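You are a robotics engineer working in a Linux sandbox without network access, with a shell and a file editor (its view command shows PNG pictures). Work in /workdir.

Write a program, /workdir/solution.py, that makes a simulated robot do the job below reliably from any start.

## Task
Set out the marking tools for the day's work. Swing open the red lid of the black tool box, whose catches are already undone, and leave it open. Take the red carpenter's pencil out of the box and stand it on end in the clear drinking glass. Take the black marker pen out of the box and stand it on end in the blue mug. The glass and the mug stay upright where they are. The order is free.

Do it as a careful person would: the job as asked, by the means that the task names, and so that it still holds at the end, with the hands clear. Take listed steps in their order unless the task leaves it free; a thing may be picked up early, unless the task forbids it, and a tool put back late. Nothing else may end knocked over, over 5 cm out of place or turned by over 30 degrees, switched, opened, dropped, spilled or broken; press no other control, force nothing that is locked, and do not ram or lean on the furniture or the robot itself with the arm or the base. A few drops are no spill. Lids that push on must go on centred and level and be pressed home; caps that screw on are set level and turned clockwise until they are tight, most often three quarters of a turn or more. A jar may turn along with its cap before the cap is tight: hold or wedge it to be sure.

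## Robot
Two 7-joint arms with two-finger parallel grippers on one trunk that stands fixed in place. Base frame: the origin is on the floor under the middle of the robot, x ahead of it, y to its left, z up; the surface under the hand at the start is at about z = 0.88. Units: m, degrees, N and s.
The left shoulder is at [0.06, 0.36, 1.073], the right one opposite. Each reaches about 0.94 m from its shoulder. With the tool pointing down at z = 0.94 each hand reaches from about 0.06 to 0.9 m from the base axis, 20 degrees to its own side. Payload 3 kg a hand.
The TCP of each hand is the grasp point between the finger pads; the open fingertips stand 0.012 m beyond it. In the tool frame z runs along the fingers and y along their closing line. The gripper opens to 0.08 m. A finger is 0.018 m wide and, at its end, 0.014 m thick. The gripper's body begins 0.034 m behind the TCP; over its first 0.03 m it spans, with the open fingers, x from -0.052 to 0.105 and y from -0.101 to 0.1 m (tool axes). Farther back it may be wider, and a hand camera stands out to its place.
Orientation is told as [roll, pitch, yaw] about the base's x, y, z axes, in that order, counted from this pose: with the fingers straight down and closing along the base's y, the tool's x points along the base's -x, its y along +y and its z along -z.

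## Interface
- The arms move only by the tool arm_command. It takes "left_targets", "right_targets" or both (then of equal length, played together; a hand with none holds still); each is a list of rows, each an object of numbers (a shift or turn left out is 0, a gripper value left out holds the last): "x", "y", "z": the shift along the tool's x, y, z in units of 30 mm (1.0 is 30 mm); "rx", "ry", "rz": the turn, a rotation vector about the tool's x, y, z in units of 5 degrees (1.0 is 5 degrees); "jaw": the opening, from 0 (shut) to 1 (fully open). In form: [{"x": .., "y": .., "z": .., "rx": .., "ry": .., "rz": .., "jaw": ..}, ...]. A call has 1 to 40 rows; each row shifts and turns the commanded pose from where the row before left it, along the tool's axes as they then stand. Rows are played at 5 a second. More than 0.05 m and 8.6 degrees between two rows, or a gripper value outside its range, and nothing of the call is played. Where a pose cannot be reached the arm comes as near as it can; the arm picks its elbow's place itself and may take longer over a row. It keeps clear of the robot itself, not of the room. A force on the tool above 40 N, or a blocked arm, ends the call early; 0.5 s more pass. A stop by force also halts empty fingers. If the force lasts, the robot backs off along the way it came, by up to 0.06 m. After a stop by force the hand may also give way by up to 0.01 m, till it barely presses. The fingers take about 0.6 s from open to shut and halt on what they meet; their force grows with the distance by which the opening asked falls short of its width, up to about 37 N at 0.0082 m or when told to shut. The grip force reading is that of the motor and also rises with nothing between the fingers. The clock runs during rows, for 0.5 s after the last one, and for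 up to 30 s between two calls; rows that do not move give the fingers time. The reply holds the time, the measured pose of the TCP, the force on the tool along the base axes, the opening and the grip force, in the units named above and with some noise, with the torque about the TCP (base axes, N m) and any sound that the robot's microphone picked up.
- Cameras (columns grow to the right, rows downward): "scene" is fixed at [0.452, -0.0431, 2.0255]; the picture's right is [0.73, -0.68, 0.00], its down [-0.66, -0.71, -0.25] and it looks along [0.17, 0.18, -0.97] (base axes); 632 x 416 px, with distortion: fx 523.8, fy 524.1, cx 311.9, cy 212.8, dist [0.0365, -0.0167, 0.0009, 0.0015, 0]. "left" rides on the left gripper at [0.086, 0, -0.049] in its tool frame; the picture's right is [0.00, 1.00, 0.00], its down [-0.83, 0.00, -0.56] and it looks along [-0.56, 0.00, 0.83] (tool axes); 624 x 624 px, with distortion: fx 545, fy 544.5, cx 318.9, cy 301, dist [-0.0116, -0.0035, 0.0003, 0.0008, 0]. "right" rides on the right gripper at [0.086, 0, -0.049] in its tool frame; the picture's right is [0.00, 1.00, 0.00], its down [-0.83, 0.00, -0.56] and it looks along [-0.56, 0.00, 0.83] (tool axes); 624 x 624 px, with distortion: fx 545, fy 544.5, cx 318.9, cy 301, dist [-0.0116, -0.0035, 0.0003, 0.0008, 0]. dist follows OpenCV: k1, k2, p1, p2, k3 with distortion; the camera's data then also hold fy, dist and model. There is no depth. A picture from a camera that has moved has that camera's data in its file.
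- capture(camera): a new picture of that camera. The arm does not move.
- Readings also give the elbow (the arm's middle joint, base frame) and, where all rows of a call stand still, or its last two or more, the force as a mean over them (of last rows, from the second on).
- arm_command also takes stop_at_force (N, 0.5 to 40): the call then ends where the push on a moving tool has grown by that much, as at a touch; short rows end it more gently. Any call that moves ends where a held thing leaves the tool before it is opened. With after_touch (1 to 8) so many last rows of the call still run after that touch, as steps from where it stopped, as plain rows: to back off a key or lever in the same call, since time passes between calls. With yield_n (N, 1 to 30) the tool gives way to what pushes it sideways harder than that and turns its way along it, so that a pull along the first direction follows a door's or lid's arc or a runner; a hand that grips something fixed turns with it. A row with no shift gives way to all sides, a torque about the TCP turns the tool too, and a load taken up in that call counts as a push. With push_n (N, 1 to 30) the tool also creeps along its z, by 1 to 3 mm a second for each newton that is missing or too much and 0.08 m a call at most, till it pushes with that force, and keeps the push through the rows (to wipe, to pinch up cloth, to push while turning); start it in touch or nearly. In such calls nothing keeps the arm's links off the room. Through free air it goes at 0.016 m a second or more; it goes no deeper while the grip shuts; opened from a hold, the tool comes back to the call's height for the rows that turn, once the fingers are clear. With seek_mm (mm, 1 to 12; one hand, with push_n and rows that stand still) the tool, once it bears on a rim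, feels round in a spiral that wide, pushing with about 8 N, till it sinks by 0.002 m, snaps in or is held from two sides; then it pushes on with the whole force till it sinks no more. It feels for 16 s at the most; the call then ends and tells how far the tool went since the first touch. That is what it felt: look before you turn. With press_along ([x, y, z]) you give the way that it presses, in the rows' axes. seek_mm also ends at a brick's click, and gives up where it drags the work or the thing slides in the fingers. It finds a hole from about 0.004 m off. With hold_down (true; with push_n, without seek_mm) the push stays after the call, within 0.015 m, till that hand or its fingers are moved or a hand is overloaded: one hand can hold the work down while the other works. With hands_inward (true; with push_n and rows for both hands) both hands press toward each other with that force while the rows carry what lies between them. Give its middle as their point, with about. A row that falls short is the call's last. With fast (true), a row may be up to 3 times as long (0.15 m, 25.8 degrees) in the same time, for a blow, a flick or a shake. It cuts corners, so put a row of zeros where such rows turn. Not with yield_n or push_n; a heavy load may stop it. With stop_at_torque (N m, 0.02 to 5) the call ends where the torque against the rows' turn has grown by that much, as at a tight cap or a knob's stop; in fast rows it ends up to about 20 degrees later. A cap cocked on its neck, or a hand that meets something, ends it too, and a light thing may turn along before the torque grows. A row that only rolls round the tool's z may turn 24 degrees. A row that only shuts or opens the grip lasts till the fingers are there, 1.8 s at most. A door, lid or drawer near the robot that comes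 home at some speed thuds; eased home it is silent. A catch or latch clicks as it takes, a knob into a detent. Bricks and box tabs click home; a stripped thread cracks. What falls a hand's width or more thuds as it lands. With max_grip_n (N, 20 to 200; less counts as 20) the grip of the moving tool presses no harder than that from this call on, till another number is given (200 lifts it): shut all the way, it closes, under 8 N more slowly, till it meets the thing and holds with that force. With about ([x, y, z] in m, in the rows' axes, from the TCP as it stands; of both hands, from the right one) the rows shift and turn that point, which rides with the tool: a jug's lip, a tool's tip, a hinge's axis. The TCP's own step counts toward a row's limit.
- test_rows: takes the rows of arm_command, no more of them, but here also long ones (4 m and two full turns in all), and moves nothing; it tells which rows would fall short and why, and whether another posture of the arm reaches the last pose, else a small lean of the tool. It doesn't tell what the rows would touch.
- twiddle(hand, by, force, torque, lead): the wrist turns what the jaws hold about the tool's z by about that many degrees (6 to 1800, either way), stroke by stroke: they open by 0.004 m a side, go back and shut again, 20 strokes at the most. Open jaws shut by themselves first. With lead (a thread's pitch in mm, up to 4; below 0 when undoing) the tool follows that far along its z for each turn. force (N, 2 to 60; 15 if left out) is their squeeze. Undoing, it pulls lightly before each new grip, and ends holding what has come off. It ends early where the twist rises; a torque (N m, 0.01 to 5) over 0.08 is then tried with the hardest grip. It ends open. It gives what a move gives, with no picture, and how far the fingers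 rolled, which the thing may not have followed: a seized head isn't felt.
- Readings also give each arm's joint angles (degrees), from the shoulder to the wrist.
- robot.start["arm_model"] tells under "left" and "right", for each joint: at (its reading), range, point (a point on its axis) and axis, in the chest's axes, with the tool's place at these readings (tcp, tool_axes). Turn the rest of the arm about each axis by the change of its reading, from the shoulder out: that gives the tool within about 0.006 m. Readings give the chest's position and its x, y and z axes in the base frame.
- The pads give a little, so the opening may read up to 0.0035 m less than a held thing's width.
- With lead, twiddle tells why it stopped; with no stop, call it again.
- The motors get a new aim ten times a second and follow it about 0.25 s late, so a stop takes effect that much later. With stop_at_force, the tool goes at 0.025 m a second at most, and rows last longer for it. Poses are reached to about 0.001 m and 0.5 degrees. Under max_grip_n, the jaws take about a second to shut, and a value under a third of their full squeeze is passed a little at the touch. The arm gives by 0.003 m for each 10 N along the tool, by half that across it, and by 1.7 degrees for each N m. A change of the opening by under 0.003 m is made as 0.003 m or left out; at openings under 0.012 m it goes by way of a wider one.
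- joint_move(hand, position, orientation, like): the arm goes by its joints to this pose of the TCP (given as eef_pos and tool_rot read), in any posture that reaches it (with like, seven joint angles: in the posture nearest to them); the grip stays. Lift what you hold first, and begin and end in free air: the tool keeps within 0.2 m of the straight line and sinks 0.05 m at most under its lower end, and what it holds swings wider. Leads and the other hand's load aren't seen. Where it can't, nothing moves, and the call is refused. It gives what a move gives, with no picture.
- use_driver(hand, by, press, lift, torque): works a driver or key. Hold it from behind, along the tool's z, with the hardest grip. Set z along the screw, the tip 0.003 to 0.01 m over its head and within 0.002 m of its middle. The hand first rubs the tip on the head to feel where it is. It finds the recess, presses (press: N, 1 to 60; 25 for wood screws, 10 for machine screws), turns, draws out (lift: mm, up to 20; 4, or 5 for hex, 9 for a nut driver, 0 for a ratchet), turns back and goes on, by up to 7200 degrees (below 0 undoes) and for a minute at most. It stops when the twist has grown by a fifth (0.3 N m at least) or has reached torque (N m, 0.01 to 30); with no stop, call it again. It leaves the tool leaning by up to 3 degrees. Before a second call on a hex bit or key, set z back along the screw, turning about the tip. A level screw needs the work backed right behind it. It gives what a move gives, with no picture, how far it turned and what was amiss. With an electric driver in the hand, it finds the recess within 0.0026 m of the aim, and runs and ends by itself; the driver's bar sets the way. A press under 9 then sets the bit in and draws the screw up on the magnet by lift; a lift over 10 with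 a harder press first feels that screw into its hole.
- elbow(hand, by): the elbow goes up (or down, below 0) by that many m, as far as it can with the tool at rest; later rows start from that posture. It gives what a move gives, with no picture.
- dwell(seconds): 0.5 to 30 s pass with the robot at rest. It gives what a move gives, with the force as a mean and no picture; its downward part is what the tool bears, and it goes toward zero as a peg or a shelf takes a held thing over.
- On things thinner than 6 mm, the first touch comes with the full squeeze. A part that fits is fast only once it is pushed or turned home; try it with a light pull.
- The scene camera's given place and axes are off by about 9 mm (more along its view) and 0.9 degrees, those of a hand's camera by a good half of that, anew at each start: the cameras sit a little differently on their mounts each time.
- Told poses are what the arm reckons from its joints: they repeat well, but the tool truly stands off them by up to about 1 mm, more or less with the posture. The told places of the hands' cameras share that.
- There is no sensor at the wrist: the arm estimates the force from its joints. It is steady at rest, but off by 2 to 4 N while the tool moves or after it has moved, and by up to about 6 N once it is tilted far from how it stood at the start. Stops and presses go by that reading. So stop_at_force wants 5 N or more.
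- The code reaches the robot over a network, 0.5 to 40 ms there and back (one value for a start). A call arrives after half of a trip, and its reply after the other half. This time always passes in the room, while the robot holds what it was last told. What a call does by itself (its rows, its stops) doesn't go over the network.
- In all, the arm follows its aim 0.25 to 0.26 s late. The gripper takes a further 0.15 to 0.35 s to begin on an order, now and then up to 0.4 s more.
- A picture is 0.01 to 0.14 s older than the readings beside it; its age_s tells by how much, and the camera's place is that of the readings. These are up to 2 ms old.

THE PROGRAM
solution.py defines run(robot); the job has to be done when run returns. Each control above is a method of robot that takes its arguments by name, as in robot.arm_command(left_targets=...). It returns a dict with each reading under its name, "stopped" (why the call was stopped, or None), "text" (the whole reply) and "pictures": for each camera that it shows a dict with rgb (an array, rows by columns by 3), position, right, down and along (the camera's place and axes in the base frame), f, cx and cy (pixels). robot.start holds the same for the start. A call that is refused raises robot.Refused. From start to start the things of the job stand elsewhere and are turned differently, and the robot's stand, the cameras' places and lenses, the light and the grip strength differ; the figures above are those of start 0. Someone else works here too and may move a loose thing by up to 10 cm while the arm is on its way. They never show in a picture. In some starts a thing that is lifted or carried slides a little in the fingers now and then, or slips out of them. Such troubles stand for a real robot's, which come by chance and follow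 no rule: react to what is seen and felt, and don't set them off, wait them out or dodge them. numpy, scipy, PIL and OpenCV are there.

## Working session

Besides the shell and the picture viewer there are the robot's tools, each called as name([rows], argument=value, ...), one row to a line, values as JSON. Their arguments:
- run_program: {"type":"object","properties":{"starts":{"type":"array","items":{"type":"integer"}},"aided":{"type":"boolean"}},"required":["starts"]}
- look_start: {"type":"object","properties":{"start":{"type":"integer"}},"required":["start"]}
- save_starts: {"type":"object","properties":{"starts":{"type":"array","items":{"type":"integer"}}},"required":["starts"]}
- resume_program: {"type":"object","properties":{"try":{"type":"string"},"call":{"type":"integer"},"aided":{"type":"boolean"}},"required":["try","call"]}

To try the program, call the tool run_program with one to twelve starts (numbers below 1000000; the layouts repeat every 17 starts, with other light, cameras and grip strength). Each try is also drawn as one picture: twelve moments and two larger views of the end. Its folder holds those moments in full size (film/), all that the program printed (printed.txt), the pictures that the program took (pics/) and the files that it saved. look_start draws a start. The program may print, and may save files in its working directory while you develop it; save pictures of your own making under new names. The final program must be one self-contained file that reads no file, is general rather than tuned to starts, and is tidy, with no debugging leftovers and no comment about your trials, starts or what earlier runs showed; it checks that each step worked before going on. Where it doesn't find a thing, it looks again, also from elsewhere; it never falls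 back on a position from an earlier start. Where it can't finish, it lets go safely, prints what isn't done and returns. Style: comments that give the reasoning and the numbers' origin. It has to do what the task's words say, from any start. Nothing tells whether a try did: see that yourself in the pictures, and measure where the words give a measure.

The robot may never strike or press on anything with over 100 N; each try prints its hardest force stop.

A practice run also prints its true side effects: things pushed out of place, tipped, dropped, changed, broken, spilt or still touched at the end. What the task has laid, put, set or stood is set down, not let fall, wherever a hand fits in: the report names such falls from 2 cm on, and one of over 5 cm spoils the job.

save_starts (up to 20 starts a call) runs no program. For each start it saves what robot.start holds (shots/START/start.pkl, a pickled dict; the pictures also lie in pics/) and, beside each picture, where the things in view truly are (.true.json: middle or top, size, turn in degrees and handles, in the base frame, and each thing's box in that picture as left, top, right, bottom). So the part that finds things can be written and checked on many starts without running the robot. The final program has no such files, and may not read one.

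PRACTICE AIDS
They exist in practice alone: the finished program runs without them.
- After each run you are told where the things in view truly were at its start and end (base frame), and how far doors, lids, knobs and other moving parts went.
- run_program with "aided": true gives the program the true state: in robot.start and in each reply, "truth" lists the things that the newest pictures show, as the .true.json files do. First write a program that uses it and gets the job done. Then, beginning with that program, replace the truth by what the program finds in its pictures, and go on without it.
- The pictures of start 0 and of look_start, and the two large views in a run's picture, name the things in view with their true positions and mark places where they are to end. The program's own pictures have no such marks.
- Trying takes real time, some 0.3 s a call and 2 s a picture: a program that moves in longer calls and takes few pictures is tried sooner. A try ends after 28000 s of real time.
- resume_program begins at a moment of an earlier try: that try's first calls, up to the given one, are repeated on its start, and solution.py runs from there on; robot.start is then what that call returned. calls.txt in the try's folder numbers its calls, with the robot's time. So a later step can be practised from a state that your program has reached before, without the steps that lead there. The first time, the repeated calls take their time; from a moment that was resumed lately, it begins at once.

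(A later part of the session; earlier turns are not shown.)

View /workdir/view/left.png

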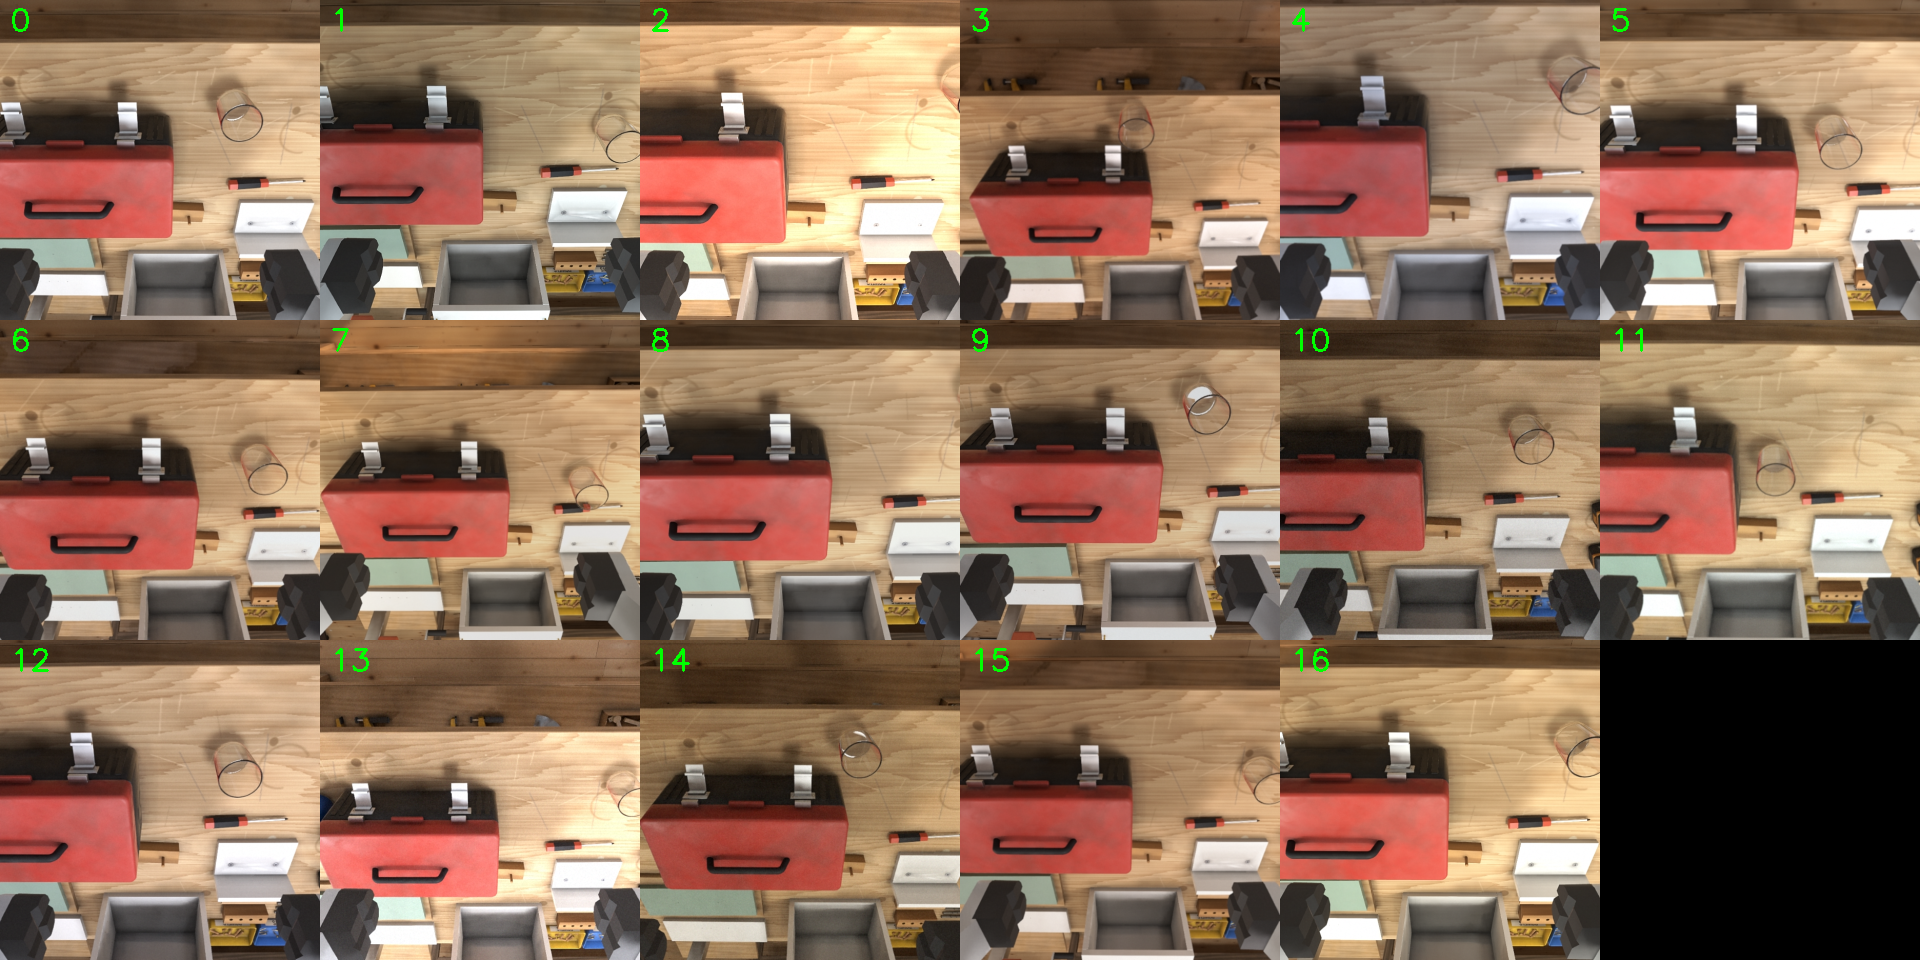

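```bash
mkdir -p /workdir/dev; cd /workdir/dev; cat > base.py <<'EOF'
import numpy as np, cv2, pickle
from scipy.spatial.transform import Rotation as Rot

R_DOWN = np.diag([-1.0, 1.0, -1.0])
def rpy_to_R(rpy): return Rot.from_euler('xyz', rpy, degrees=True).as_matrix() @ R_DOWN
def R_to_rpy(R): return Rot.from_matrix(R @ R_DOWN.T).as_euler('xyz', degrees=True)
def unit(v): v=np.asarray(v,float); return v/np.linalg.norm(v)
def frame(z, xhint):
    z=unit(z); x=unit(np.asarray(xhint,float)-z*np.dot(xhint,z)); return np.column_stack([x,np.cross(z,x),z])

class Bot:
    def __init__(s, robot):
        s.r=robot; s.last=robot.start; s.n=0
    def pose(s,h): return np.array(s.last[h+'_eef_pos']), rpy_to_R(s.last[h+'_tool_rot'])
    def rows(s,p,R,ways,step=0.04,turn=7.0):
        out=[]
        for w in ways:
            q,Q=w[0],w[1]; jaw=w[2] if len(w)>2 else None
            rv=Rot.from_matrix(R.T@Q).as_rotvec()
            n=max(1,int(np.ceil(max(np.linalg.norm(q-p)/step,np.degrees(np.linalg.norm(rv))/turn))))
            d=(q-p)/n; dR=Rot.from_rotvec(rv/n).as_matrix()
            for i in range(n):
                t=R.T@d/0.03; r=np.degrees(rv/n)/5
                row=dict(x=t[0],y=t[1],z=t[2],rx=r[0],ry=r[1],rz=r[2])
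                if jaw is not None: row['jaw']=jaw
                out.append({k:float(v) for k,v in row.items()}); R=R@dR
            p=q
        return out
    def move(s,h,ways,step=0.04,turn=7.0,**kw):
        p,R=s.pose(h); rows=s.rows(p,R,ways,step,turn)
        for i in range(0,len(rows),40):
            s.last=s.r.arm_command(**{h+'_targets':rows[i:i+40]},**kw)
            if s.last['stopped']: break
        p,R=s.pose(h)
        print(h,'at',p,np.round(R_to_rpy(R),1),'err',np.round(p-ways[-1][0],4),round(np.degrees(Rot.from_matrix(R.T@ways[-1][1]).magnitude()),1),'F',s.last[h+'_wrist_force'],'w',s.last[h+'_width'],'q',s.last[h+'_joint angles'],'stop',s.last['stopped'],'pics',list(s.last.get('pictures',{})))
        return s.last
    def jm(s,h,p,R,like=None):
        kw={} if like is None else dict(like=[float(v) for v in like])
        s.last=s.r.joint_move(hand=h,position=[float(v) for v in p],orientation=[float(v) for v in R_to_rpy(R)],**kw)
        print('jm',h,s.last[h+'_eef_pos'],s.last[h+'_tool_rot'],s.last[h+'_joint angles'],s.last['stopped'])
    def jaw(s,h,j,**kw):
        s.last=s.r.arm_command(**{h+'_targets':[{'jaw':j}]},**kw)
        print('jaw',h,s.last[h+'_width'],s.last[h+'_grasp_force'],s.last[h+'_wrist_force'],s.last['stopped'])
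    def snap(s,c):
        r=s.r.capture(camera=c); return r
def thing(rep,name):
    tr=rep['truth']
    if isinstance(tr,dict): tr=tr.get('things',tr)
    for t in tr:
        if t['name']==name: return t
EOF
cat > e1.py <<'EOF'
def run(robot):
    b=Bot(robot)
    print(robot.start['truth'])
    lid=thing(robot.start,'tool box lid'); tab=np.array(lid['handles'][0])
    # look from the front
    R=rpy_to_R([0,-30,0])
    b.move('left',[(tab+[-0.12,0.04,0.12],R)])
    print(b.last['text']); print(b.last.keys())
    r=b.snap('left'); print(r['text'], r.keys())
    b.move('left',[(tab+[-0.14,0.0,0.05],rpy_to_R([0,-45,0]))])
    r=b.snap('left')
    b.move('left',[(tab+[-0.1,0.25,0.1],rpy_to_R([0,-35,-50]))])
    r=b.snap('left')
    t=robot.test_rows(left_targets=[{'z':10}])
    print(t)
EOF
cat base.py e1.py > ../solution.py
```

```text
(no output)
```

run_program(starts=[0], aided=true)

```text
start 0: the program ran to its end; ended at 6 s after 7 calls; force stops 0; side effects: none; picture: runs/002_start0/film.png
truly, at the start (base frame, m): tool box lid middle [0.727, 0.1, 1.044], turned to -0.0 degrees (shut 0.0, open 105.0); tumbler middle [0.6, 0.432, 0.926], turned 143.0 degrees; mug middle [0.639, -0.284, 0.927], turned 168.0 degrees; right tool box catch middle [0.602, -0.012, 0.96], turned to 100.0 degrees (shut 0.0, open 100.0)
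truly, at the end (base frame, m): tool box lid middle [0.727, 0.1, 1.044], turned to -0.0 degrees (shut 0.0, open 105.0); tumbler middle [0.6, 0.432, 0.926], turned 143.0 degrees; mug middle [0.639, -0.284, 0.927], turned 168.0 degrees; left tool box catch middle [0.602, 0.212, 0.96], turned to 100.0 degrees (shut 0.0, open 100.0); tool box middle [0.73, 0.1, 0.941], turned -90.0 degrees; cross-head screwdriver middle [0.813, 0.549, 0.892], turned 93.0 degrees; right tool box catch middle [0.602, -0.012, 0.96], turned to 100.0 degrees (shut 0.0, open 100.0); dowel middle [0.914, 0.35, 0.927], slid to 0.0 (shut 0.0, open 0.014)
truly, parts that move: tool box lid turns from 0 (shut) to 105 (open) degrees: -0 at the start, -0 to -0 on the way, -0 at the end; right tool box catch turns from 0 (shut) to 100 (open) degrees: 100 at the start, 100 to 100 on the way, 100 at the end; left tool box catch turns from 0 (shut) to 100 (open) degrees: 100 at the start, 100 to 100 on the way, 100 at the end; dowel slides from 0 (shut) to 14 (open) mm: 0 at the start, 0 to 0 on the way, 0 at the end
 turn about the tool's z of: [270.0, -130.0]
chest position: [-0.0002, 0.0001, 1.073]
chest axes: [[1.0, 0.0, 0.0002], [0.0, 1.0, -0.0002], [-0.0002, 0.0002, 1.0]]
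dict_keys(['stopped', 'text', 'time_s', 'left_eef_pos', 'left_tool_rot', 'left_wrist_force', 'left_moment', 'left_width', 'left_grasp_force', 'left_joint angles', 'left_elbow', 'right_eef_pos', 'right_tool_rot', 'right_wrist_force', 'right_moment', 'right_width', 'right_grasp_force', 'right_joint angles', 'right_elbow', "left joints allow a turn about the tool's z of", 'chest position', 'chest axes', 'truth', 'pictures'])
taken dict_keys(['stopped', 'text', 'taken', 'truth', 'pictures'])
left at [0.4797 0.0991 1.0595] [ -0.1 -45.    0. ] err [ 0.0007 -0.0009 -0.0005] 0.1 F [-0.2, -1.4, -2.2] w 0.08 q [-17.7, -29.1, 50.8, 154.7, -25.1, 7.2, 60.9] stop None pics []
left at [0.5185 0.3508 1.1103] [  0.2 -35.2 -50.6] err [-0.0005  0.0008  0.0003] 0.5 F [1.8, -1.5, -0.3] w 0.08 q [50.0, -43.7, -53.4, 148.3, -11.1, 37.4, -44.6] stop None pics []
{'stopped': None, 'text': 'every row is in reach', 'every row is in reach': '', 'truth': [{'name': 'tool box lid', 'centre': [0.727, 0.1, 1.044], 'handles': [[0.619, 0.1, 1.01]], 'moves': 'turns', 'axis': [0.0, 1.0, 0.0], 'pivot': [0.836, 0.1, 1.004], 'now': -0.0, 'shut_open': [0.0, 105.0]}, {'name': 'tumbler', 'centre': [0.6, 0.432, 0.926], 'size': [0.08, 0.078, 0.092], 'yaw': 143.0, 'tilt': 0, 'foot_top_z': [0.88, 0.972]}, {'name': 'mug', 'centre': [0.639, -0.284, 0.927], 'size': [0.116, 0.078, 0.095], 'yaw': 168.0, 'tilt': 0, 'foot_top_z': [0.88, 0.975], 'handles': [[0.587, -0.274, 0.935]]}, {'name': 'left tool box catch', 'centre': [0.602, 0.212, 0.96], 'handles': [[0.572, 0.212, 0.951]], 'moves': 'turns', 'axis': [0.0, -1.0, 0.0], 'pivot': [0.623, 0.212, 0.973], 'now': 100.0, 'shut_open': [0.0, 100.0]}, {'name': 'tool box', 'centre': [0.73, 0.1, 0.941], 'size': [0.4, 0.208, 0.123], 'yaw': -90.0, 'tilt': 0, 'foot_top_z': [0.88, 1.003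]}, {'name': 'cross-head screwdriver', 'centre': [0.813, 0.549, 0.892], 'size': [0.198, 0.028, 0.028], 'yaw': 93.0, 'tilt': 15, 'foot_top_z': [0.873, 0.911]}, {'name': 'right tool box catch', 'centre': [0.602, -0.012, 0.96], 'handles': [[0.572, -0.012, 0.951]], 'moves': 'turns', 'axis': [0.0, -1.0, 0.0], 'pivot': [0.623, -0.012, 0.973], 'now': 100.0, 'shut_open': [0.0, 100.0]}, {'name': 'dowel', 'centre': [0.914, 0.35, 0.927], 'moves': 'slides', 'axis': [0.0, 0.0, -1.0], 'now': 0.0, 'shut_open': [0.0, 0.014]}], 'pictures': {}}
```

```bash
cd /workdir; ls -R runs/002_start0; cat runs/002_start0/printed.txt | head -40 | cut -c1-400; cat runs/002_start0/calls.txt | cut -c1-200; python3 -c "
import cv2,glob,numpy as np
f=sorted(glob.glob('runs/002_start0/pics/*left.png')); print(f)
cv2.imwrite('view/a.png',np.hstack([cv2.imread(x) for x in f[-3:]]))"
```

```text
runs/002_start0:
calls.txt
film
film.png
pics
printed.txt
solution.py

runs/002_start0/film:
00_0s.png
01_0s.png
02_0s.png
03_6s.png
04_6s.png
05_6s.png
06_6s.png
07_6s.png
08_6s.png
09_6s.png
10_6s.png
11_6s.png

runs/002_start0/pics:
000_left.json
000_left.png
000_right.json
000_right.png
000_scene.json
000_scene.png
002_left.json
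002_left.png
004_left.json
004_left.png
007_left.json
007_left.png
[{'name': 'tool box lid', 'centre': [0.727, 0.1, 1.044], 'handles': [[0.619, 0.1, 1.01]], 'moves': 'turns', 'axis': [0.0, 1.0, 0.0], 'pivot': [0.836, 0.1, 1.004], 'now': -0.0, 'shut_open': [0.0, 105.0]}, {'name': 'tumbler', 'centre': [0.6, 0.432, 0.926], 'size': [0.08, 0.078, 0.092], 'yaw': 143.0, 'tilt': 0, 'foot_top_z': [0.88, 0.972]}, {'name': 'mug', 'centre': [0.639, -0.284, 0.927], 'size': [0
left at [0.4987 0.1408 1.1303] [  0.  -30.    0.2] err [-0.0003  0.0008  0.0003] 0.2 F [-1.8, -1.9, -0.1] w 0.08 q [4.6, -26.2, 23.5, 144.1, -6.6, 33.7, 33.2] stop None pics []
time_s: 2.2
left_eef_pos: [0.4987, 0.1408, 1.1303]
left_tool_rot: [0.0, -30.0, 0.2]
left_wrist_force: [-1.8, -1.9, -0.1]
left_moment: [0.27, -0.08, 0.27]
left_width: 0.08
left_grasp_force: 0.0
left_joint angles: [4.6, -26.2, 23.5, 144.1, -6.6, 33.7, 33.2]
left_elbow: [-0.014, 0.3332, 1.3899]
right_eef_pos: [0.4726, -0.1084, 1.3723]
right_tool_rot: [0.0, 0.0, 0.0]
right_wrist_force: [-0.1, -0.6, 0.6]
right_moment: [0.17, 0.07, 0.01]
right_width: 0.08
right_grasp_force: 0.0
right_joint angles: [25.4, -6.3, 5.4, 80.6, 0.6, 105.6, 30.9]
right_elbow: [0.0991, -0.333, 1.3959]
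left joints allow a turn about the tool's z of: [270.0, -130.0]
chest position: [-0.0002, 0.0001, 1.073]
chest axes: [[1.0, 0.0, 0.0002], [0.0, 1.0, -0.0002], [-0.0002, 0.0002, 1.0]]
dict_keys(['stopped', 'text', 'time_s', 'left_eef_pos', 'left_tool_rot', 'left_wrist_force', 'left_moment', 'left_width', 'left_grasp_force', 'left_joint angles', 'left_elbow', 'right_eef_pos', 'right_tool_rot', 'right_wrist_force', 'right_moment', 'right_width', 'right_grasp_force', 'right_joint angles', 'right_elbow', "left joints allow a turn about the tool's z of", 'chest position', 'chest axe
taken dict_keys(['stopped', 'text', 'taken', 'truth', 'pictures'])
left at [0.4797 0.0991 1.0595] [ -0.1 -45.    0. ] err [ 0.0007 -0.0009 -0.0005] 0.1 F [-0.2, -1.4, -2.2] w 0.08 q [-17.7, -29.1, 50.8, 154.7, -25.1, 7.2, 60.9] stop None pics []
left at [0.5185 0.3508 1.1103] [  0.2 -35.2 -50.6] err [-0.0005  0.0008  0.0003] 0.5 F [1.8, -1.5, -0.3] w 0.08 q [50.0, -43.7, -53.4, 148.3, -11.1, 37.4, -44.6] stop None pics []
{'stopped': None, 'text': 'every row is in reach', 'every row is in reach': '', 'truth': [{'name': 'tool box lid', 'centre': [0.727, 0.1, 1.044], 'handles': [[0.619, 0.1, 1.01]], 'moves': 'turns', 'axis': [0.0, 1.0, 0.0], 'pivot': [0.836, 0.1, 1.004], 'now': -0.0, 'shut_open': [0.0, 105.0]}, {'name': 'tumbler', 'centre': [0.6, 0.432, 0.926], 'size': [0.08, 0.078, 0.092], 'yaw': 143.0, 'tilt': 0, '
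1 2.2 s arm_command
2 2.2 s capture
3 3.6 s arm_command
4 3.6 s capture
5 5.7 s arm_command
6 5.7 s capture
7 5.7 s test_rows
['runs/002_start0/pics/000_left.png', 'runs/002_start0/pics/002_left.png', 'runs/002_start0/pics/004_left.png', 'runs/002_start0/pics/007_left.png']
```

View /workdir/view/a.png

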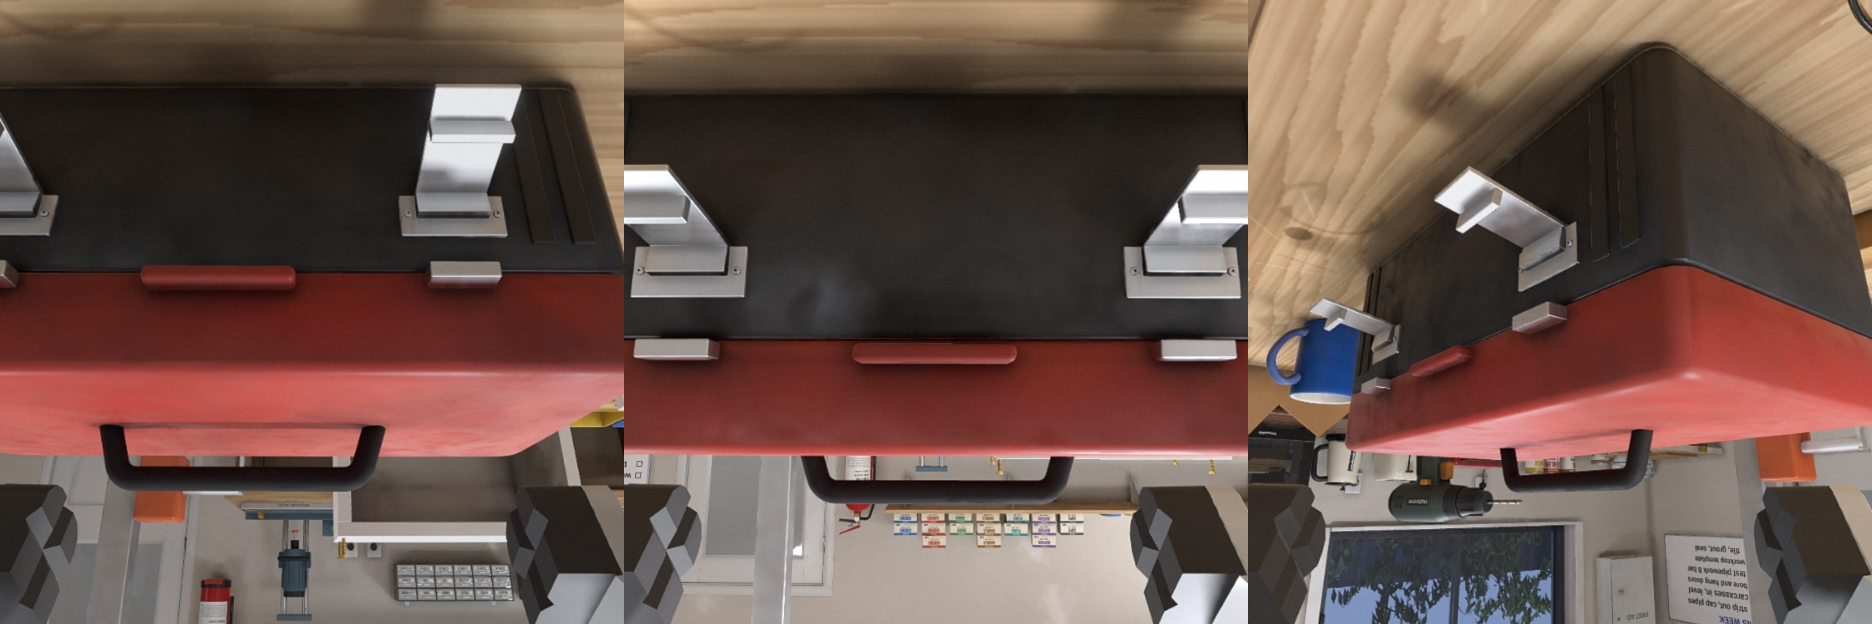

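View /workdir/runs/002_start0/film.png

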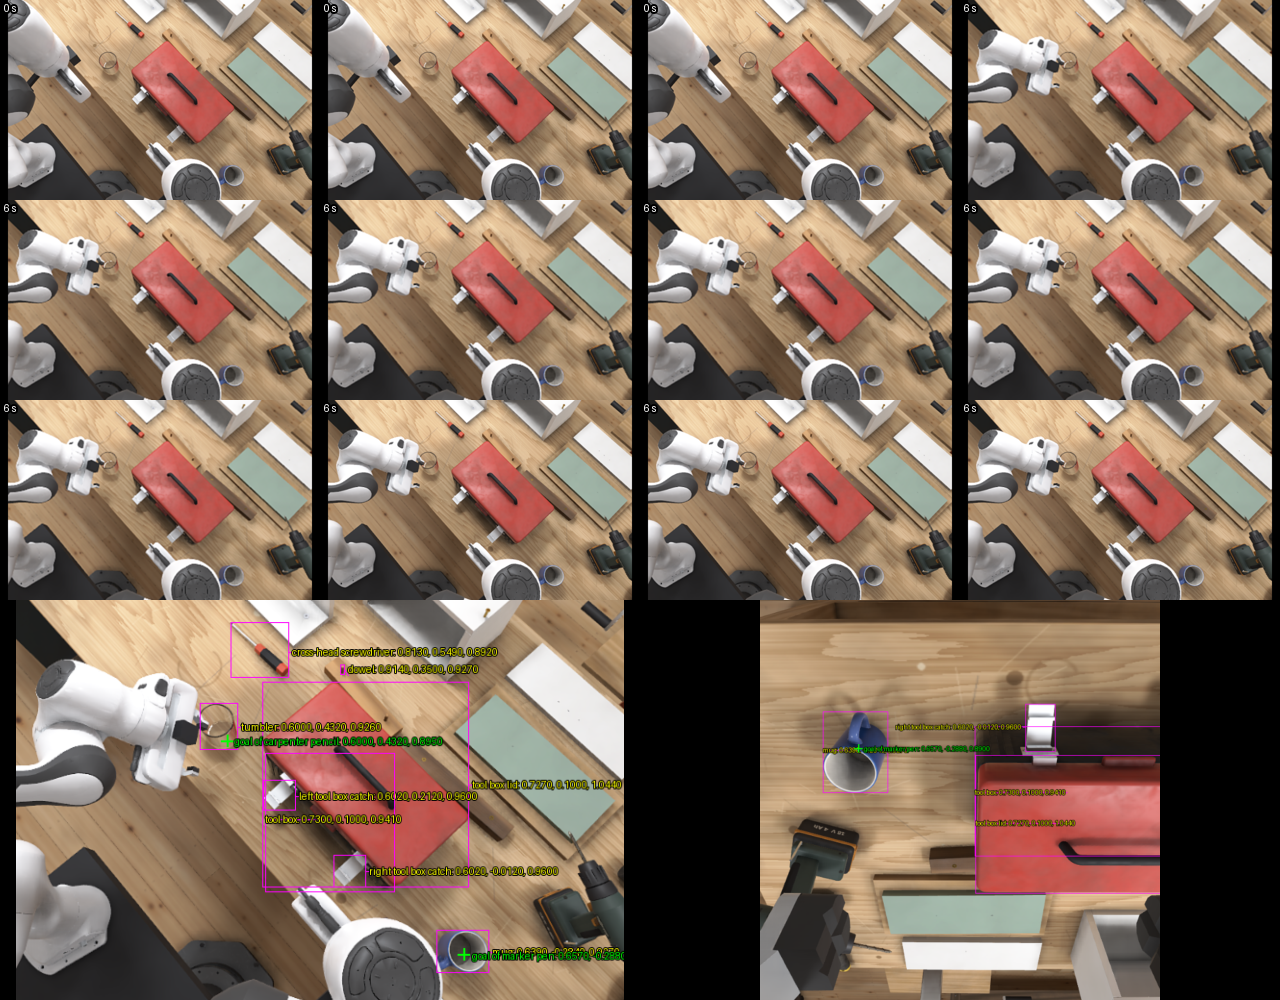

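```bash
cd /workdir/dev; cat > vis.py <<'EOF'
import numpy as np, cv2, json
def load(path):
    c=json.load(open(path.replace('.png','.json'))); c['rgb']=cv2.imread(path)[:,:,::-1].copy()
    for k in ('position','right','down','along','dist'): c[k]=np.array(c[k],float)
    return c
def K(c): return np.array([[c['f'],0,c['cx']],[0,c['fy'],c['cy']],[0,0,1]])
def ray(c,uv):
    n=cv2.undistortPoints(np.array(uv,float).reshape(-1,1,2),K(c),c['dist']).reshape(-1,2)
    d=n[:,:1]*c['right']+n[:,1:]*c['down']+c['along']; return d/np.linalg.norm(d,axis=1,keepdims=True)
def onz(c,uv,z):
    d=ray(c,uv); return c['position']+d*((z-c['position'][2])/d[:,2:])
def proj(c,P):
    P=np.atleast_2d(P)-c['position']; Q=np.stack([P@c['right'],P@c['down'],P@c['along']],1)
    return cv2.projectPoints(Q,np.zeros(3),np.zeros(3),K(c),c['dist'])[0].reshape(-1,2)
def tri(obs):
    A=np.zeros((3,3));b=np.zeros(3)
    for c,uv in obs:
        d=ray(c,uv)[0];M=np.eye(3)-np.outer(d,d);A+=M;b+=M@c['position']
    P=np.linalg.solve(A,b); return P,[np.round(proj(c,P)[0]-uv,1) for c,uv in obs]
EOF
python3 -c "
from vis import *
a,b,c=[load(f'../runs/002_start0/pics/00{i}_left.png') for i in (2,4,7)]
ims=[]
for im,(x,y) in ((a,(120,230)),(b,(210,300)),(c,(130,280))):
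    ims.append(cv2.resize(im['rgb'][y:y+120,x:x+400,::-1],None,fx=4,fy=4,interpolation=cv2.INTER_CUBIC))
cv2.imwrite('../view/a.png',np.vstack(ims))
"
```

```text
(no output)
```

View /workdir/view/a.png

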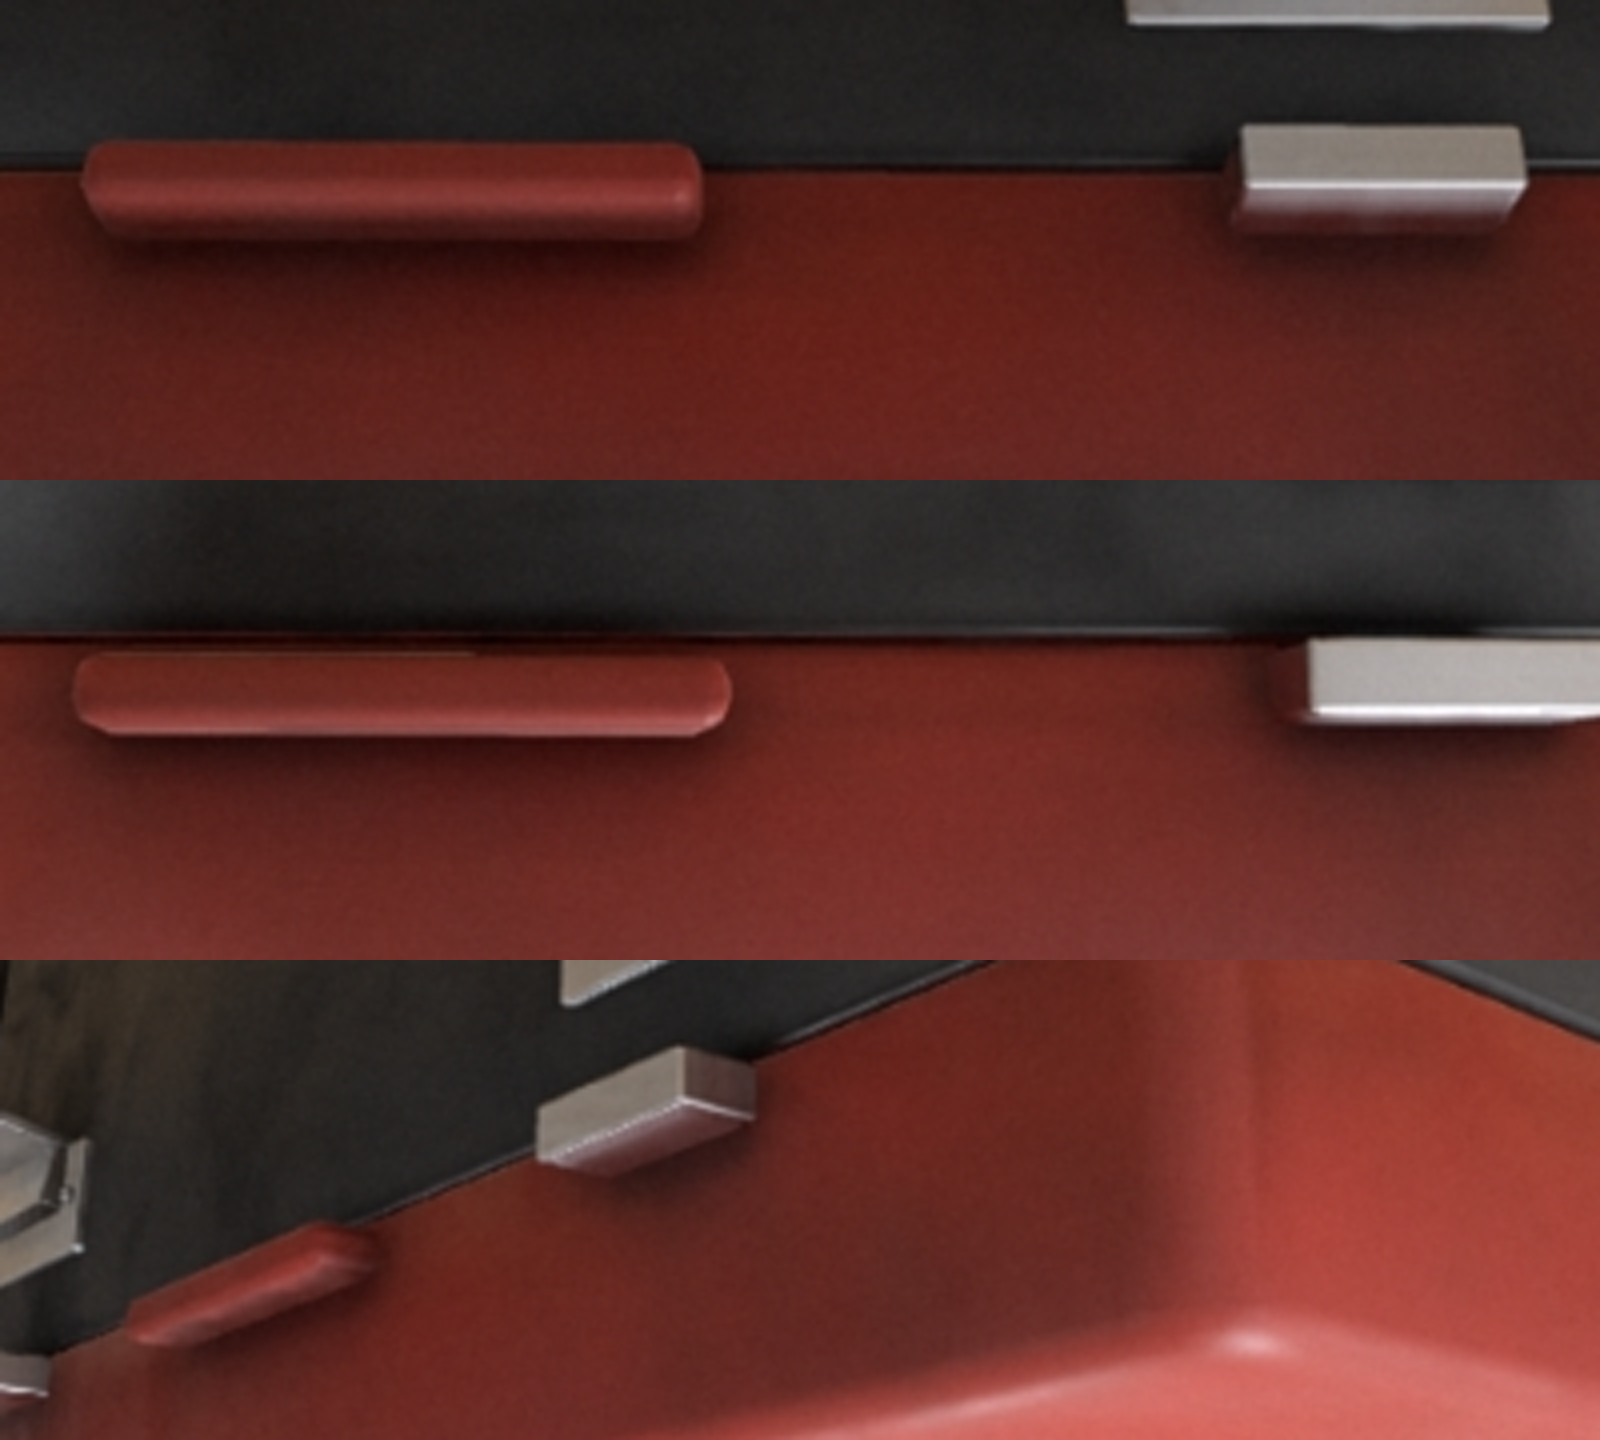

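```bash
cd /workdir/dev; python3 -c "
from vis import *
np.set_printoptions(precision=4,suppress=True)
a,b,c=[load(f'../runs/002_start0/pics/00{i}_left.png') for i in (2,4,7)]
A=lambda u,v:(a,np.array([120+u/4-.4,230+v/4-.4]))
B=lambda u,v:(b,np.array([210+u/4-.4,300+(v-480)/4-.4]))
C=lambda u,v:(c,np.array([130+u/4-.4,280+(v-960)/4-.4]))
print('keeper inner front bottom',tri([A(1243,126),B(1310,640),C(538,1108)]))
print('keeper inner front top',tri([A(1246,186),B(1310,715),C(538,1160)]))
print('keeper outer front top',tri([A(1526,186),C(686,1100)]))
print('keeper outer back top',tri([A(1502,230),C(754,1118)]))
print('tab outer front mid',tri([A(695,168),B(725,690),C(320,1238)]))
print('tab inner front mid',tri([A(90,168),B(80,690),C(135,1320)]))
print('tab outer back top',tri([A(690,235),C(368,1268)]))
print('handle left foot',tri([(a,(374,428)),(b,(1063-624,457)),(c,(1642-1248,432))]))
print('handle left corner',tri([(a,(362,478)),(b,(1053-624,491)),(c,(1636-1248,477))]))
print('lid corner top',tri([(a,(615,372)),(c,(1688-1248,376))]))
"
cat > kin.py <<'EOF'
import numpy as np
from scipy.spatial.transform import Rotation as Rot
def rod(a,t):
    K=np.array([[0,-a[2],a[1]],[a[2],0,-a[0]],[-a[1],a[0],0]]); return np.eye(3)+np.sin(t)*K+(1-np.cos(t))*K@K
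class Kin:
    def __init__(s,start,h):
        m=start['arm_model'][h]; c=np.array(start['chest position'])
        s.at=np.radians(m['at']); s.lim=np.radians(m['range']); s.pt=np.array(m['point'])+c; s.ax=np.array(m['axis']); s.ax/=np.linalg.norm(s.ax,axis=1,keepdims=True)
        s.tcp=np.array(m['tcp'])+c; s.R=np.array(m['tool_axes']).T
    def fk(s,q):
        R=np.eye(3);t=np.zeros(3);P=[];A=[]
        for i in range(7):
            p=R@s.pt[i]+t;a=R@s.ax[i];P.append(p);A.append(a)
            D=rod(a,q[i]-s.at[i]);R=D@R;t=D@(t-p)+p
        return R@s.tcp+t,R@s.R,np.array(P),np.array(A)
    def ik(s,p,R,q0,it=100,margin=np.radians(3)):
        q=np.array(q0,float)
        for _ in range(it):
            x,X,P,A=s.fk(q)
            e=np.r_[p-x,0.3*Rot.from_matrix(R@X.T).as_rotvec()]
            if np.linalg.norm(e)<2e-4: return q,True
            J=np.vstack([np.cross(A,x-P).T,0.3*A.T])
            free=np.ones(7,bool)
            for _ in range(3):
                Jf=J*free; d=Jf.T@np.linalg.solve(Jf@Jf.T+1e-4*np.eye(6),e)
                d*=min(1,0.3/np.abs(d).max())
                bad=((q+d<s.lim[:,0]+margin)&(d<0)|(q+d>s.lim[:,1]-margin)&(d>0))&free
                if not bad.any():break
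                free&=~bad
            q=np.clip(q+d,s.lim[:,0]+margin,s.lim[:,1]-margin)
        return q,False
EOF
python3 -c "
from kin import *; from base import *
np.set_printoptions(precision=3,suppress=True)
st=pickle.load(open('../shots/0/start.pkl','rb'))
k=Kin(st,'left')
x,X,P,A=k.fk(np.radians([50.0, -43.7, -53.4, 148.3, -11.1, 37.4, -44.6])); print(x,R_to_rpy(X),P)
for h in('left','right'):
  x,X,P,A=Kin(st,h).fk(np.zeros(7)); print(x,X,P,A)
"
```

```text
keeper inner front bottom (array([0.6134, 0.1912, 1.0051]), [array([-0.2, -2.2]), array([ 0.6, -1.2]), array([0.7, 2.6])])
keeper inner front top (array([0.6139, 0.1909, 1.0127]), [array([-0.3, -2.1]), array([ 0.8, -2. ]), array([0.6, 3.1])])
keeper outer front top (array([0.6145, 0.2226, 1.0119]), [array([ 0. , -2.7]), array([0.9, 2.1])])
keeper outer back top (array([0.6251, 0.2231, 1.012 ]), [array([ 0. , -2.5]), array([0.8, 2. ])])
tab outer front mid (array([0.6146, 0.1295, 1.0101]), [array([-0.2, -2.2]), array([ 0.6, -1.8]), array([0.5, 2.5])])
tab inner front mid (array([0.615 , 0.0615, 1.0103]), [array([-0.3, -1.8]), array([ 0.6, -1.6]), array([0.3, 1.8])])
tab outer back top (array([0.6241, 0.1287, 1.013 ]), [array([ 0. , -3.4]), array([0.8, 2.2])])
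handle left foot (array([0.728 , 0.1741, 1.0582]), [array([-0.9,  4.3]), array([ 2.8, -9.7]), array([-2.1,  5.1])])
handle left corner (array([0.7308, 0.1663, 1.0837]), [array([-0.8, -0.7]), array([ 0.7, -0.8]), array([0.1, 1.2])])
lid corner top (array([0.6453, 0.2807, 1.0478]), [array([-0. , -0.1]), array([-0. , -0.1])])
[0.518 0.351 1.11 ] [  0.133 -35.228 -50.451] [[ 0.06   0.36   1.073]
 [ 0.06   0.36   1.073]
 [-0.08   0.527  1.301]
 [-0.007  0.543  1.335]
 [ 0.362  0.443  1.243]
 [ 0.362  0.443  1.243]
 [ 0.481  0.396  1.192]]
[-0.028  0.36   1.98 ] [[ 1. -0.  0.]
 [ 0.  1.  0.]
 [-0. -0.  1.]] [[ 0.06   0.36   1.073]
 [ 0.06   0.36   1.073]
 [ 0.06   0.36   1.389]
 [ 0.142  0.36   1.389]
 [ 0.06   0.36   1.773]
 [ 0.06   0.36   1.773]
 [-0.028  0.36   1.88 ]] [[ 0.  0. -1.]
 [-0.  1.  0.]
 [ 0. -0. -1.]
 [-0.  1. -0.]
 [ 0.  0. -1.]
 [-0.  1.  0.]
 [-0. -0. -1.]]
[-0.028 -0.36   1.98 ] [[ 1.  0.  0.]
 [-0.  1. -0.]
 [-0.  0.  1.]] [[ 0.06  -0.36   1.073]
 [ 0.06  -0.36   1.073]
 [ 0.06  -0.36   1.389]
 [ 0.143 -0.36   1.389]
 [ 0.06  -0.36   1.773]
 [ 0.06  -0.36   1.773]
 [-0.028 -0.36   1.88 ]] [[ 0.  0.  1.]
 [ 0.  1.  0.]
 [-0. -0.  1.]
 [ 0.  1.  0.]
 [-0.  0.  1.]
 [ 0.  1. -0.]
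 [ 0. -0.  1.]]
```

```bash
cd /workdir/dev; cat > t1.py <<'EOF'
from kin import *; from base import *
np.set_printoptions(precision=3,suppress=True,linewidth=200)
st=pickle.load(open('../shots/0/start.pkl','rb'))
k=Kin(st,'left'); rng=np.random.default_rng(0)
for hx,by in((0.836,0.1),(0.886,0.0),(0.836,-0.05)):
  for up in (1,-1):
    for pitch,yaw in ((20,0),(30,0),(20,-20)):
        a=np.radians(pitch);y=np.radians(yaw)
        R=frame([np.cos(a)*np.cos(y),np.cos(a)*np.sin(y),-np.sin(a)],[0,0,up])
        p=np.array([hx-0.226,by,0.997]); sols=[]
        for _ in range(30):
            q,ok=k.ik(p,R,rng.uniform(k.lim[:,0],k.lim[:,1])*0.8)
            if ok:
                m=np.min(np.minimum(q-k.lim[:,0],k.lim[:,1]-q)); P=k.fk(q)[2]
                sols.append((m,q,P[3],P[4]))
        sols.sort(key=lambda s:-s[0])
        print(hx,by,up,pitch,yaw,len(sols))
        for s in sols[:3]: print('    ',round(np.degrees(s[0])),np.degrees(s[1]).round(),s[2],s[3])
EOF
python3 t1.py
```

```text
0.836 0.1 1 20 0 20
     33 [  45.    8.  -16.  131. -131.   36.  -30.] [0.163 0.289 1.375] [0.442 0.144 1.139]
     33 [  78.   12.  -49.  130. -131.   31.  -25.] [0.147 0.258 1.371] [0.443 0.137 1.143]
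     33 [  79.   12.  -50.  130. -131.   31.  -25.] [0.146 0.256 1.371] [0.443 0.137 1.143]
0.836 0.1 1 30 0 22
     45 [  65.   10.  -40.  128. -119.   21.  -40.] [0.158 0.276 1.373] [0.465 0.156 1.159]
     44 [  67.   10.  -42.  127. -120.   21.  -39.] [0.157 0.274 1.373] [0.465 0.156 1.16 ]
     44 [ -18.   10.   46.  130. -120.   32.  -49.] [0.186 0.339 1.373] [0.46  0.166 1.151]
0.836 0.1 1 20 -20 17
     6 [-67. -75.  96. 133. 158.  37.  93.] [0.014 0.045 1.146] [0.396 0.084 1.063]
     6 [ -53.   31.   78.  133. -158.   36.  -46.] [0.233 0.454 1.334] [0.469 0.219 1.125]
     6 [113.  73. -84. 133. 158.  36.  91.] [0.016 0.047 1.156] [0.396 0.084 1.066]
0.836 0.1 -1 20 0 13
     19 [-68. -79. 100. 123. 145.  11. -62.] [0.02  0.039 1.121] [0.401 0.022 1.029]
     15 [-69. -75. 101. 122. 149.   9. -70.] [0.026 0.042 1.139] [0.405 0.018 1.039]
     14 [ -53.   69.   88.  139. -150.   79.  104.] [0.303 0.547 1.185] [0.423 0.185 1.089]
0.836 0.1 -1 30 0 22
     15 [  98.   38.  -77.  117. -149.   -1. -167.] [0.109 0.139 1.309] [0.474 0.081 1.175]
     11 [ -85.  -28.  106.  123. -128.    6. -198.] [0.123 0.186 1.342] [0.473 0.127 1.173]
     11 [  98.   40.  -76.  116. -153.   -2. -162.] [0.108 0.134 1.304] [0.473 0.073 1.173]
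0.836 0.1 -1 20 -20 11
     8 [ 121.  -55.  -96.  135. -156.   45.  110.] [0.266 0.544 1.246] [0.465 0.241 1.096]
     8 [ 120.  -64.  -95.  136. -156.   48.  102.] [0.274 0.568 1.205] [0.462 0.246 1.085]
     7 [-66. -83.  95. 134. 157.  40. -79.] [0.006 0.04  1.107] [0.392 0.087 1.052]
0.886 0.0 1 20 0 17
     50 [  71.   27.  -40.  111. -114.   26.  -34.] [0.176 0.189 1.326] [0.49  0.05  1.136]
     48 [  52.   22.  -19.  112. -116.   33.  -39.] [0.199 0.224 1.336] [0.489 0.055 1.132]
     47 [  46.   22.  -12.  113. -117.   35.  -40.] [0.206 0.235 1.337] [0.488 0.057 1.131]
0.886 0.0 1 30 0 19
     60 [  33.   21.   -1.  111. -104.   29.  -56.] [0.219 0.257 1.339] [0.505 0.073 1.143]
     55 [   6.   23.   30.  112. -109.   38.  -60.] [0.246 0.299 1.335] [0.503 0.076 1.139]
     24 [  95.   52.  -64.  120.   27.   -9. -148.] [0.11  0.084 1.241] [0.443 0.047 1.036]
0.886 0.0 1 20 -20 14
     15 [ -26.   38.   62.  116. -149.   38.  -54.] [0.293 0.392 1.3  ] [0.518 0.128 1.116]
     15 [ -28.   40.   65.  116. -149.   39.  -57.] [0.299 0.404 1.291] [0.518 0.131 1.112]
     10 [  32.   21.   -1.  111. -154.   23.  -20.] [0.221 0.26  1.339] [0.514 0.085 1.145]
0.886 0.0 -1 20 0 15
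     27 [-81. -72. 111. 101. 121.  -5. -44.] [0.089 0.042 1.142] [ 0.444 -0.061  1.008]
     15 [ -32.   68.   82.  120. -147.   79.  104.] [0.355 0.449 1.18 ] [0.473 0.085 1.088]
     13 [ 92.  57. -57. 115.  57. -20.   8.] [0.117 0.068 1.209] [0.436 0.012 0.986]
0.886 0.0 -1 30 0 17
     24 [ 95.  51. -64. 120.  24.  -9.  35.] [0.111 0.085 1.242] [0.445 0.05  1.038]
     24 [-85. -51. 108. 121. -18.  -9.  74.] [0.115 0.091 1.25 ] [0.469 0.085 1.079]
     23 [-85. -51. 110. 121.  -6. -10.  63.] [0.113 0.089 1.248] [0.46  0.078 1.066]
0.886 0.0 -1 20 -20 14
     13 [-75. -82.  98. 112. 151.  26. -73.] [0.055 0.035 1.107] [ 0.44  -0.01   1.044]
     12 [ -38.   62.   78.  119. -152.   50.  103.] [0.335 0.474 1.206] [0.513 0.145 1.086]
     9 [-77. -71. 102. 110. 155.  22. -87.] [0.069 0.045 1.158] [ 0.446 -0.016  1.063]
0.836 -0.05 1 20 0 23
     53 [  47.   20.   -4.  115. -111.   42.  -44.] [0.192 0.23  1.342] [0.437 0.011 1.128]
     52 [ 96.  37. -63. 113. -98.  19. -35.] [0.109 0.132 1.302] [0.44  0.001 1.135]
     50 [  29.   20.   15.  116. -114.   47.  -46.] [0.212 0.252 1.341] [0.436 0.013 1.125]
0.836 -0.05 1 30 0 21
     60 [ 62.  21. -24. 114. -94.  28. -56.] [0.175 0.214 1.341] [0.456 0.023 1.144]
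     60 [  35.   19.    6.  114. -100.   36.  -57.] [0.204 0.248 1.344] [0.455 0.024 1.142]
     45 [ -20.   45.   73.  117. -119.   66.  -68.] [0.313 0.369 1.279] [0.448 0.031 1.13 ]
0.836 -0.05 1 20 -20 15
     22 [  17.   20.   22.  116. -142.   32.  -35.] [0.222 0.279 1.345] [0.468 0.055 1.136]
     19 [  68.   22.  -32.  113. -145.   22.  -15.] [0.17  0.206 1.34 ] [0.462 0.029 1.147]
     19 [  68.   22.  -32.  113. -145.   22.  -15.] [0.169 0.206 1.34 ] [0.462 0.028 1.148]
0.836 -0.05 -1 20 0 22
     26 [-71. -71. 111. 117.  61.  -7.  18.] [0.035 0.044 1.151] [ 0.387 -0.022  0.989]
     25 [109.  74. -70. 114.  75.  -4.   8.] [0.03  0.04  1.132] [ 0.386 -0.038  0.986]
     22 [-70. -77. 108. 113.  80.  -2.   5.] [0.026 0.039 1.12 ] [ 0.385 -0.043  0.985]
0.836 -0.05 -1 30 0 21
     32 [-70. -67. 108. 116.  67.   5.   9.] [0.033 0.049 1.171] [ 0.387 -0.036  1.025]
     30 [-75. -51. 105. 122. -27.  -3.  85.] [0.071 0.088 1.253] [0.427 0.038 1.095]
     29 [-74. -55. 108. 123.   7.  -4.  57.] [0.059 0.076 1.235] [0.407 0.024 1.059]
0.836 -0.05 -1 20 -20 15
     11 [-66. -88.  97. 113. 145.  23. -58.] [0.007 0.038 1.073] [ 0.387 -0.048  1.024]
     8 [110.  70. -77. 109. 156.  14. -87.] [0.034 0.048 1.166] [ 0.396 -0.066  1.064]
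     6 [109.  68. -76. 109. 158.  13. -90.] [0.037 0.05  1.174] [ 0.397 -0.066  1.068]/workdir/dev/kin.py:26: RuntimeWarning: divide by zero encountered in scalar divide
  d*=min(1,0.3/np.abs(d).max())
```

```bash
cd /workdir/dev; cat > e2.py <<'EOF'
def run(robot):
    b=Bot(robot)
    lid=thing(robot.start,'tool box lid'); H=np.array(lid['pivot'])
    def tool(pitch,yaw=0):
        a=np.radians(pitch);y=np.radians(yaw)
        return frame([np.cos(a)*np.cos(y),np.cos(a)*np.sin(y),-np.sin(a)],[0,0,1])
    def lidpt(th,r,n,dy=0):
        t=np.radians(th); return H+r*np.array([-np.cos(t),0,np.sin(t)])+n*np.array([np.sin(t),0,np.cos(t)])+[0,dy,0]
    def corner(P,R): return (P-R@[0.009,0,0.012],R)
    b.jaw('left',0)
    R=tool(25)
    b.jm('left',lidpt(0,0.30,0.16),tool(40),[33,21,-1,111,-104,29,-56])
    b.snap('left')
    b.move('left',[corner(lidpt(0,0.25,-0.008),R)])
    b.snap('left')
    b.move('left',[corner(lidpt(0,0.205,-0.008),R)],step=0.003,stop_at_force=5)
    p,R=b.pose('left'); print('corner',p+R@[0.009,0,0.012])
    b.snap('left')
    p=p-[0.002,0,0]
    b.move('left',[(p,R)])
    R=tool(25)
    for dz in (0.01,0.02,0.03,0.05):
        b.move('left',[(p+[0,0,dz],R)],step=0.005)
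        r=b.snap('left'); print(thing(r,'tool box lid'))
    b.snap('scene')
    b.move('left',[(p+[0,0,0.03],R)],step=0.005)
    r=b.snap('scene'); print(thing(r,'tool box lid'))
EOF
cat base.py e2.py > ../solution.py
```

```text
(no output)
```

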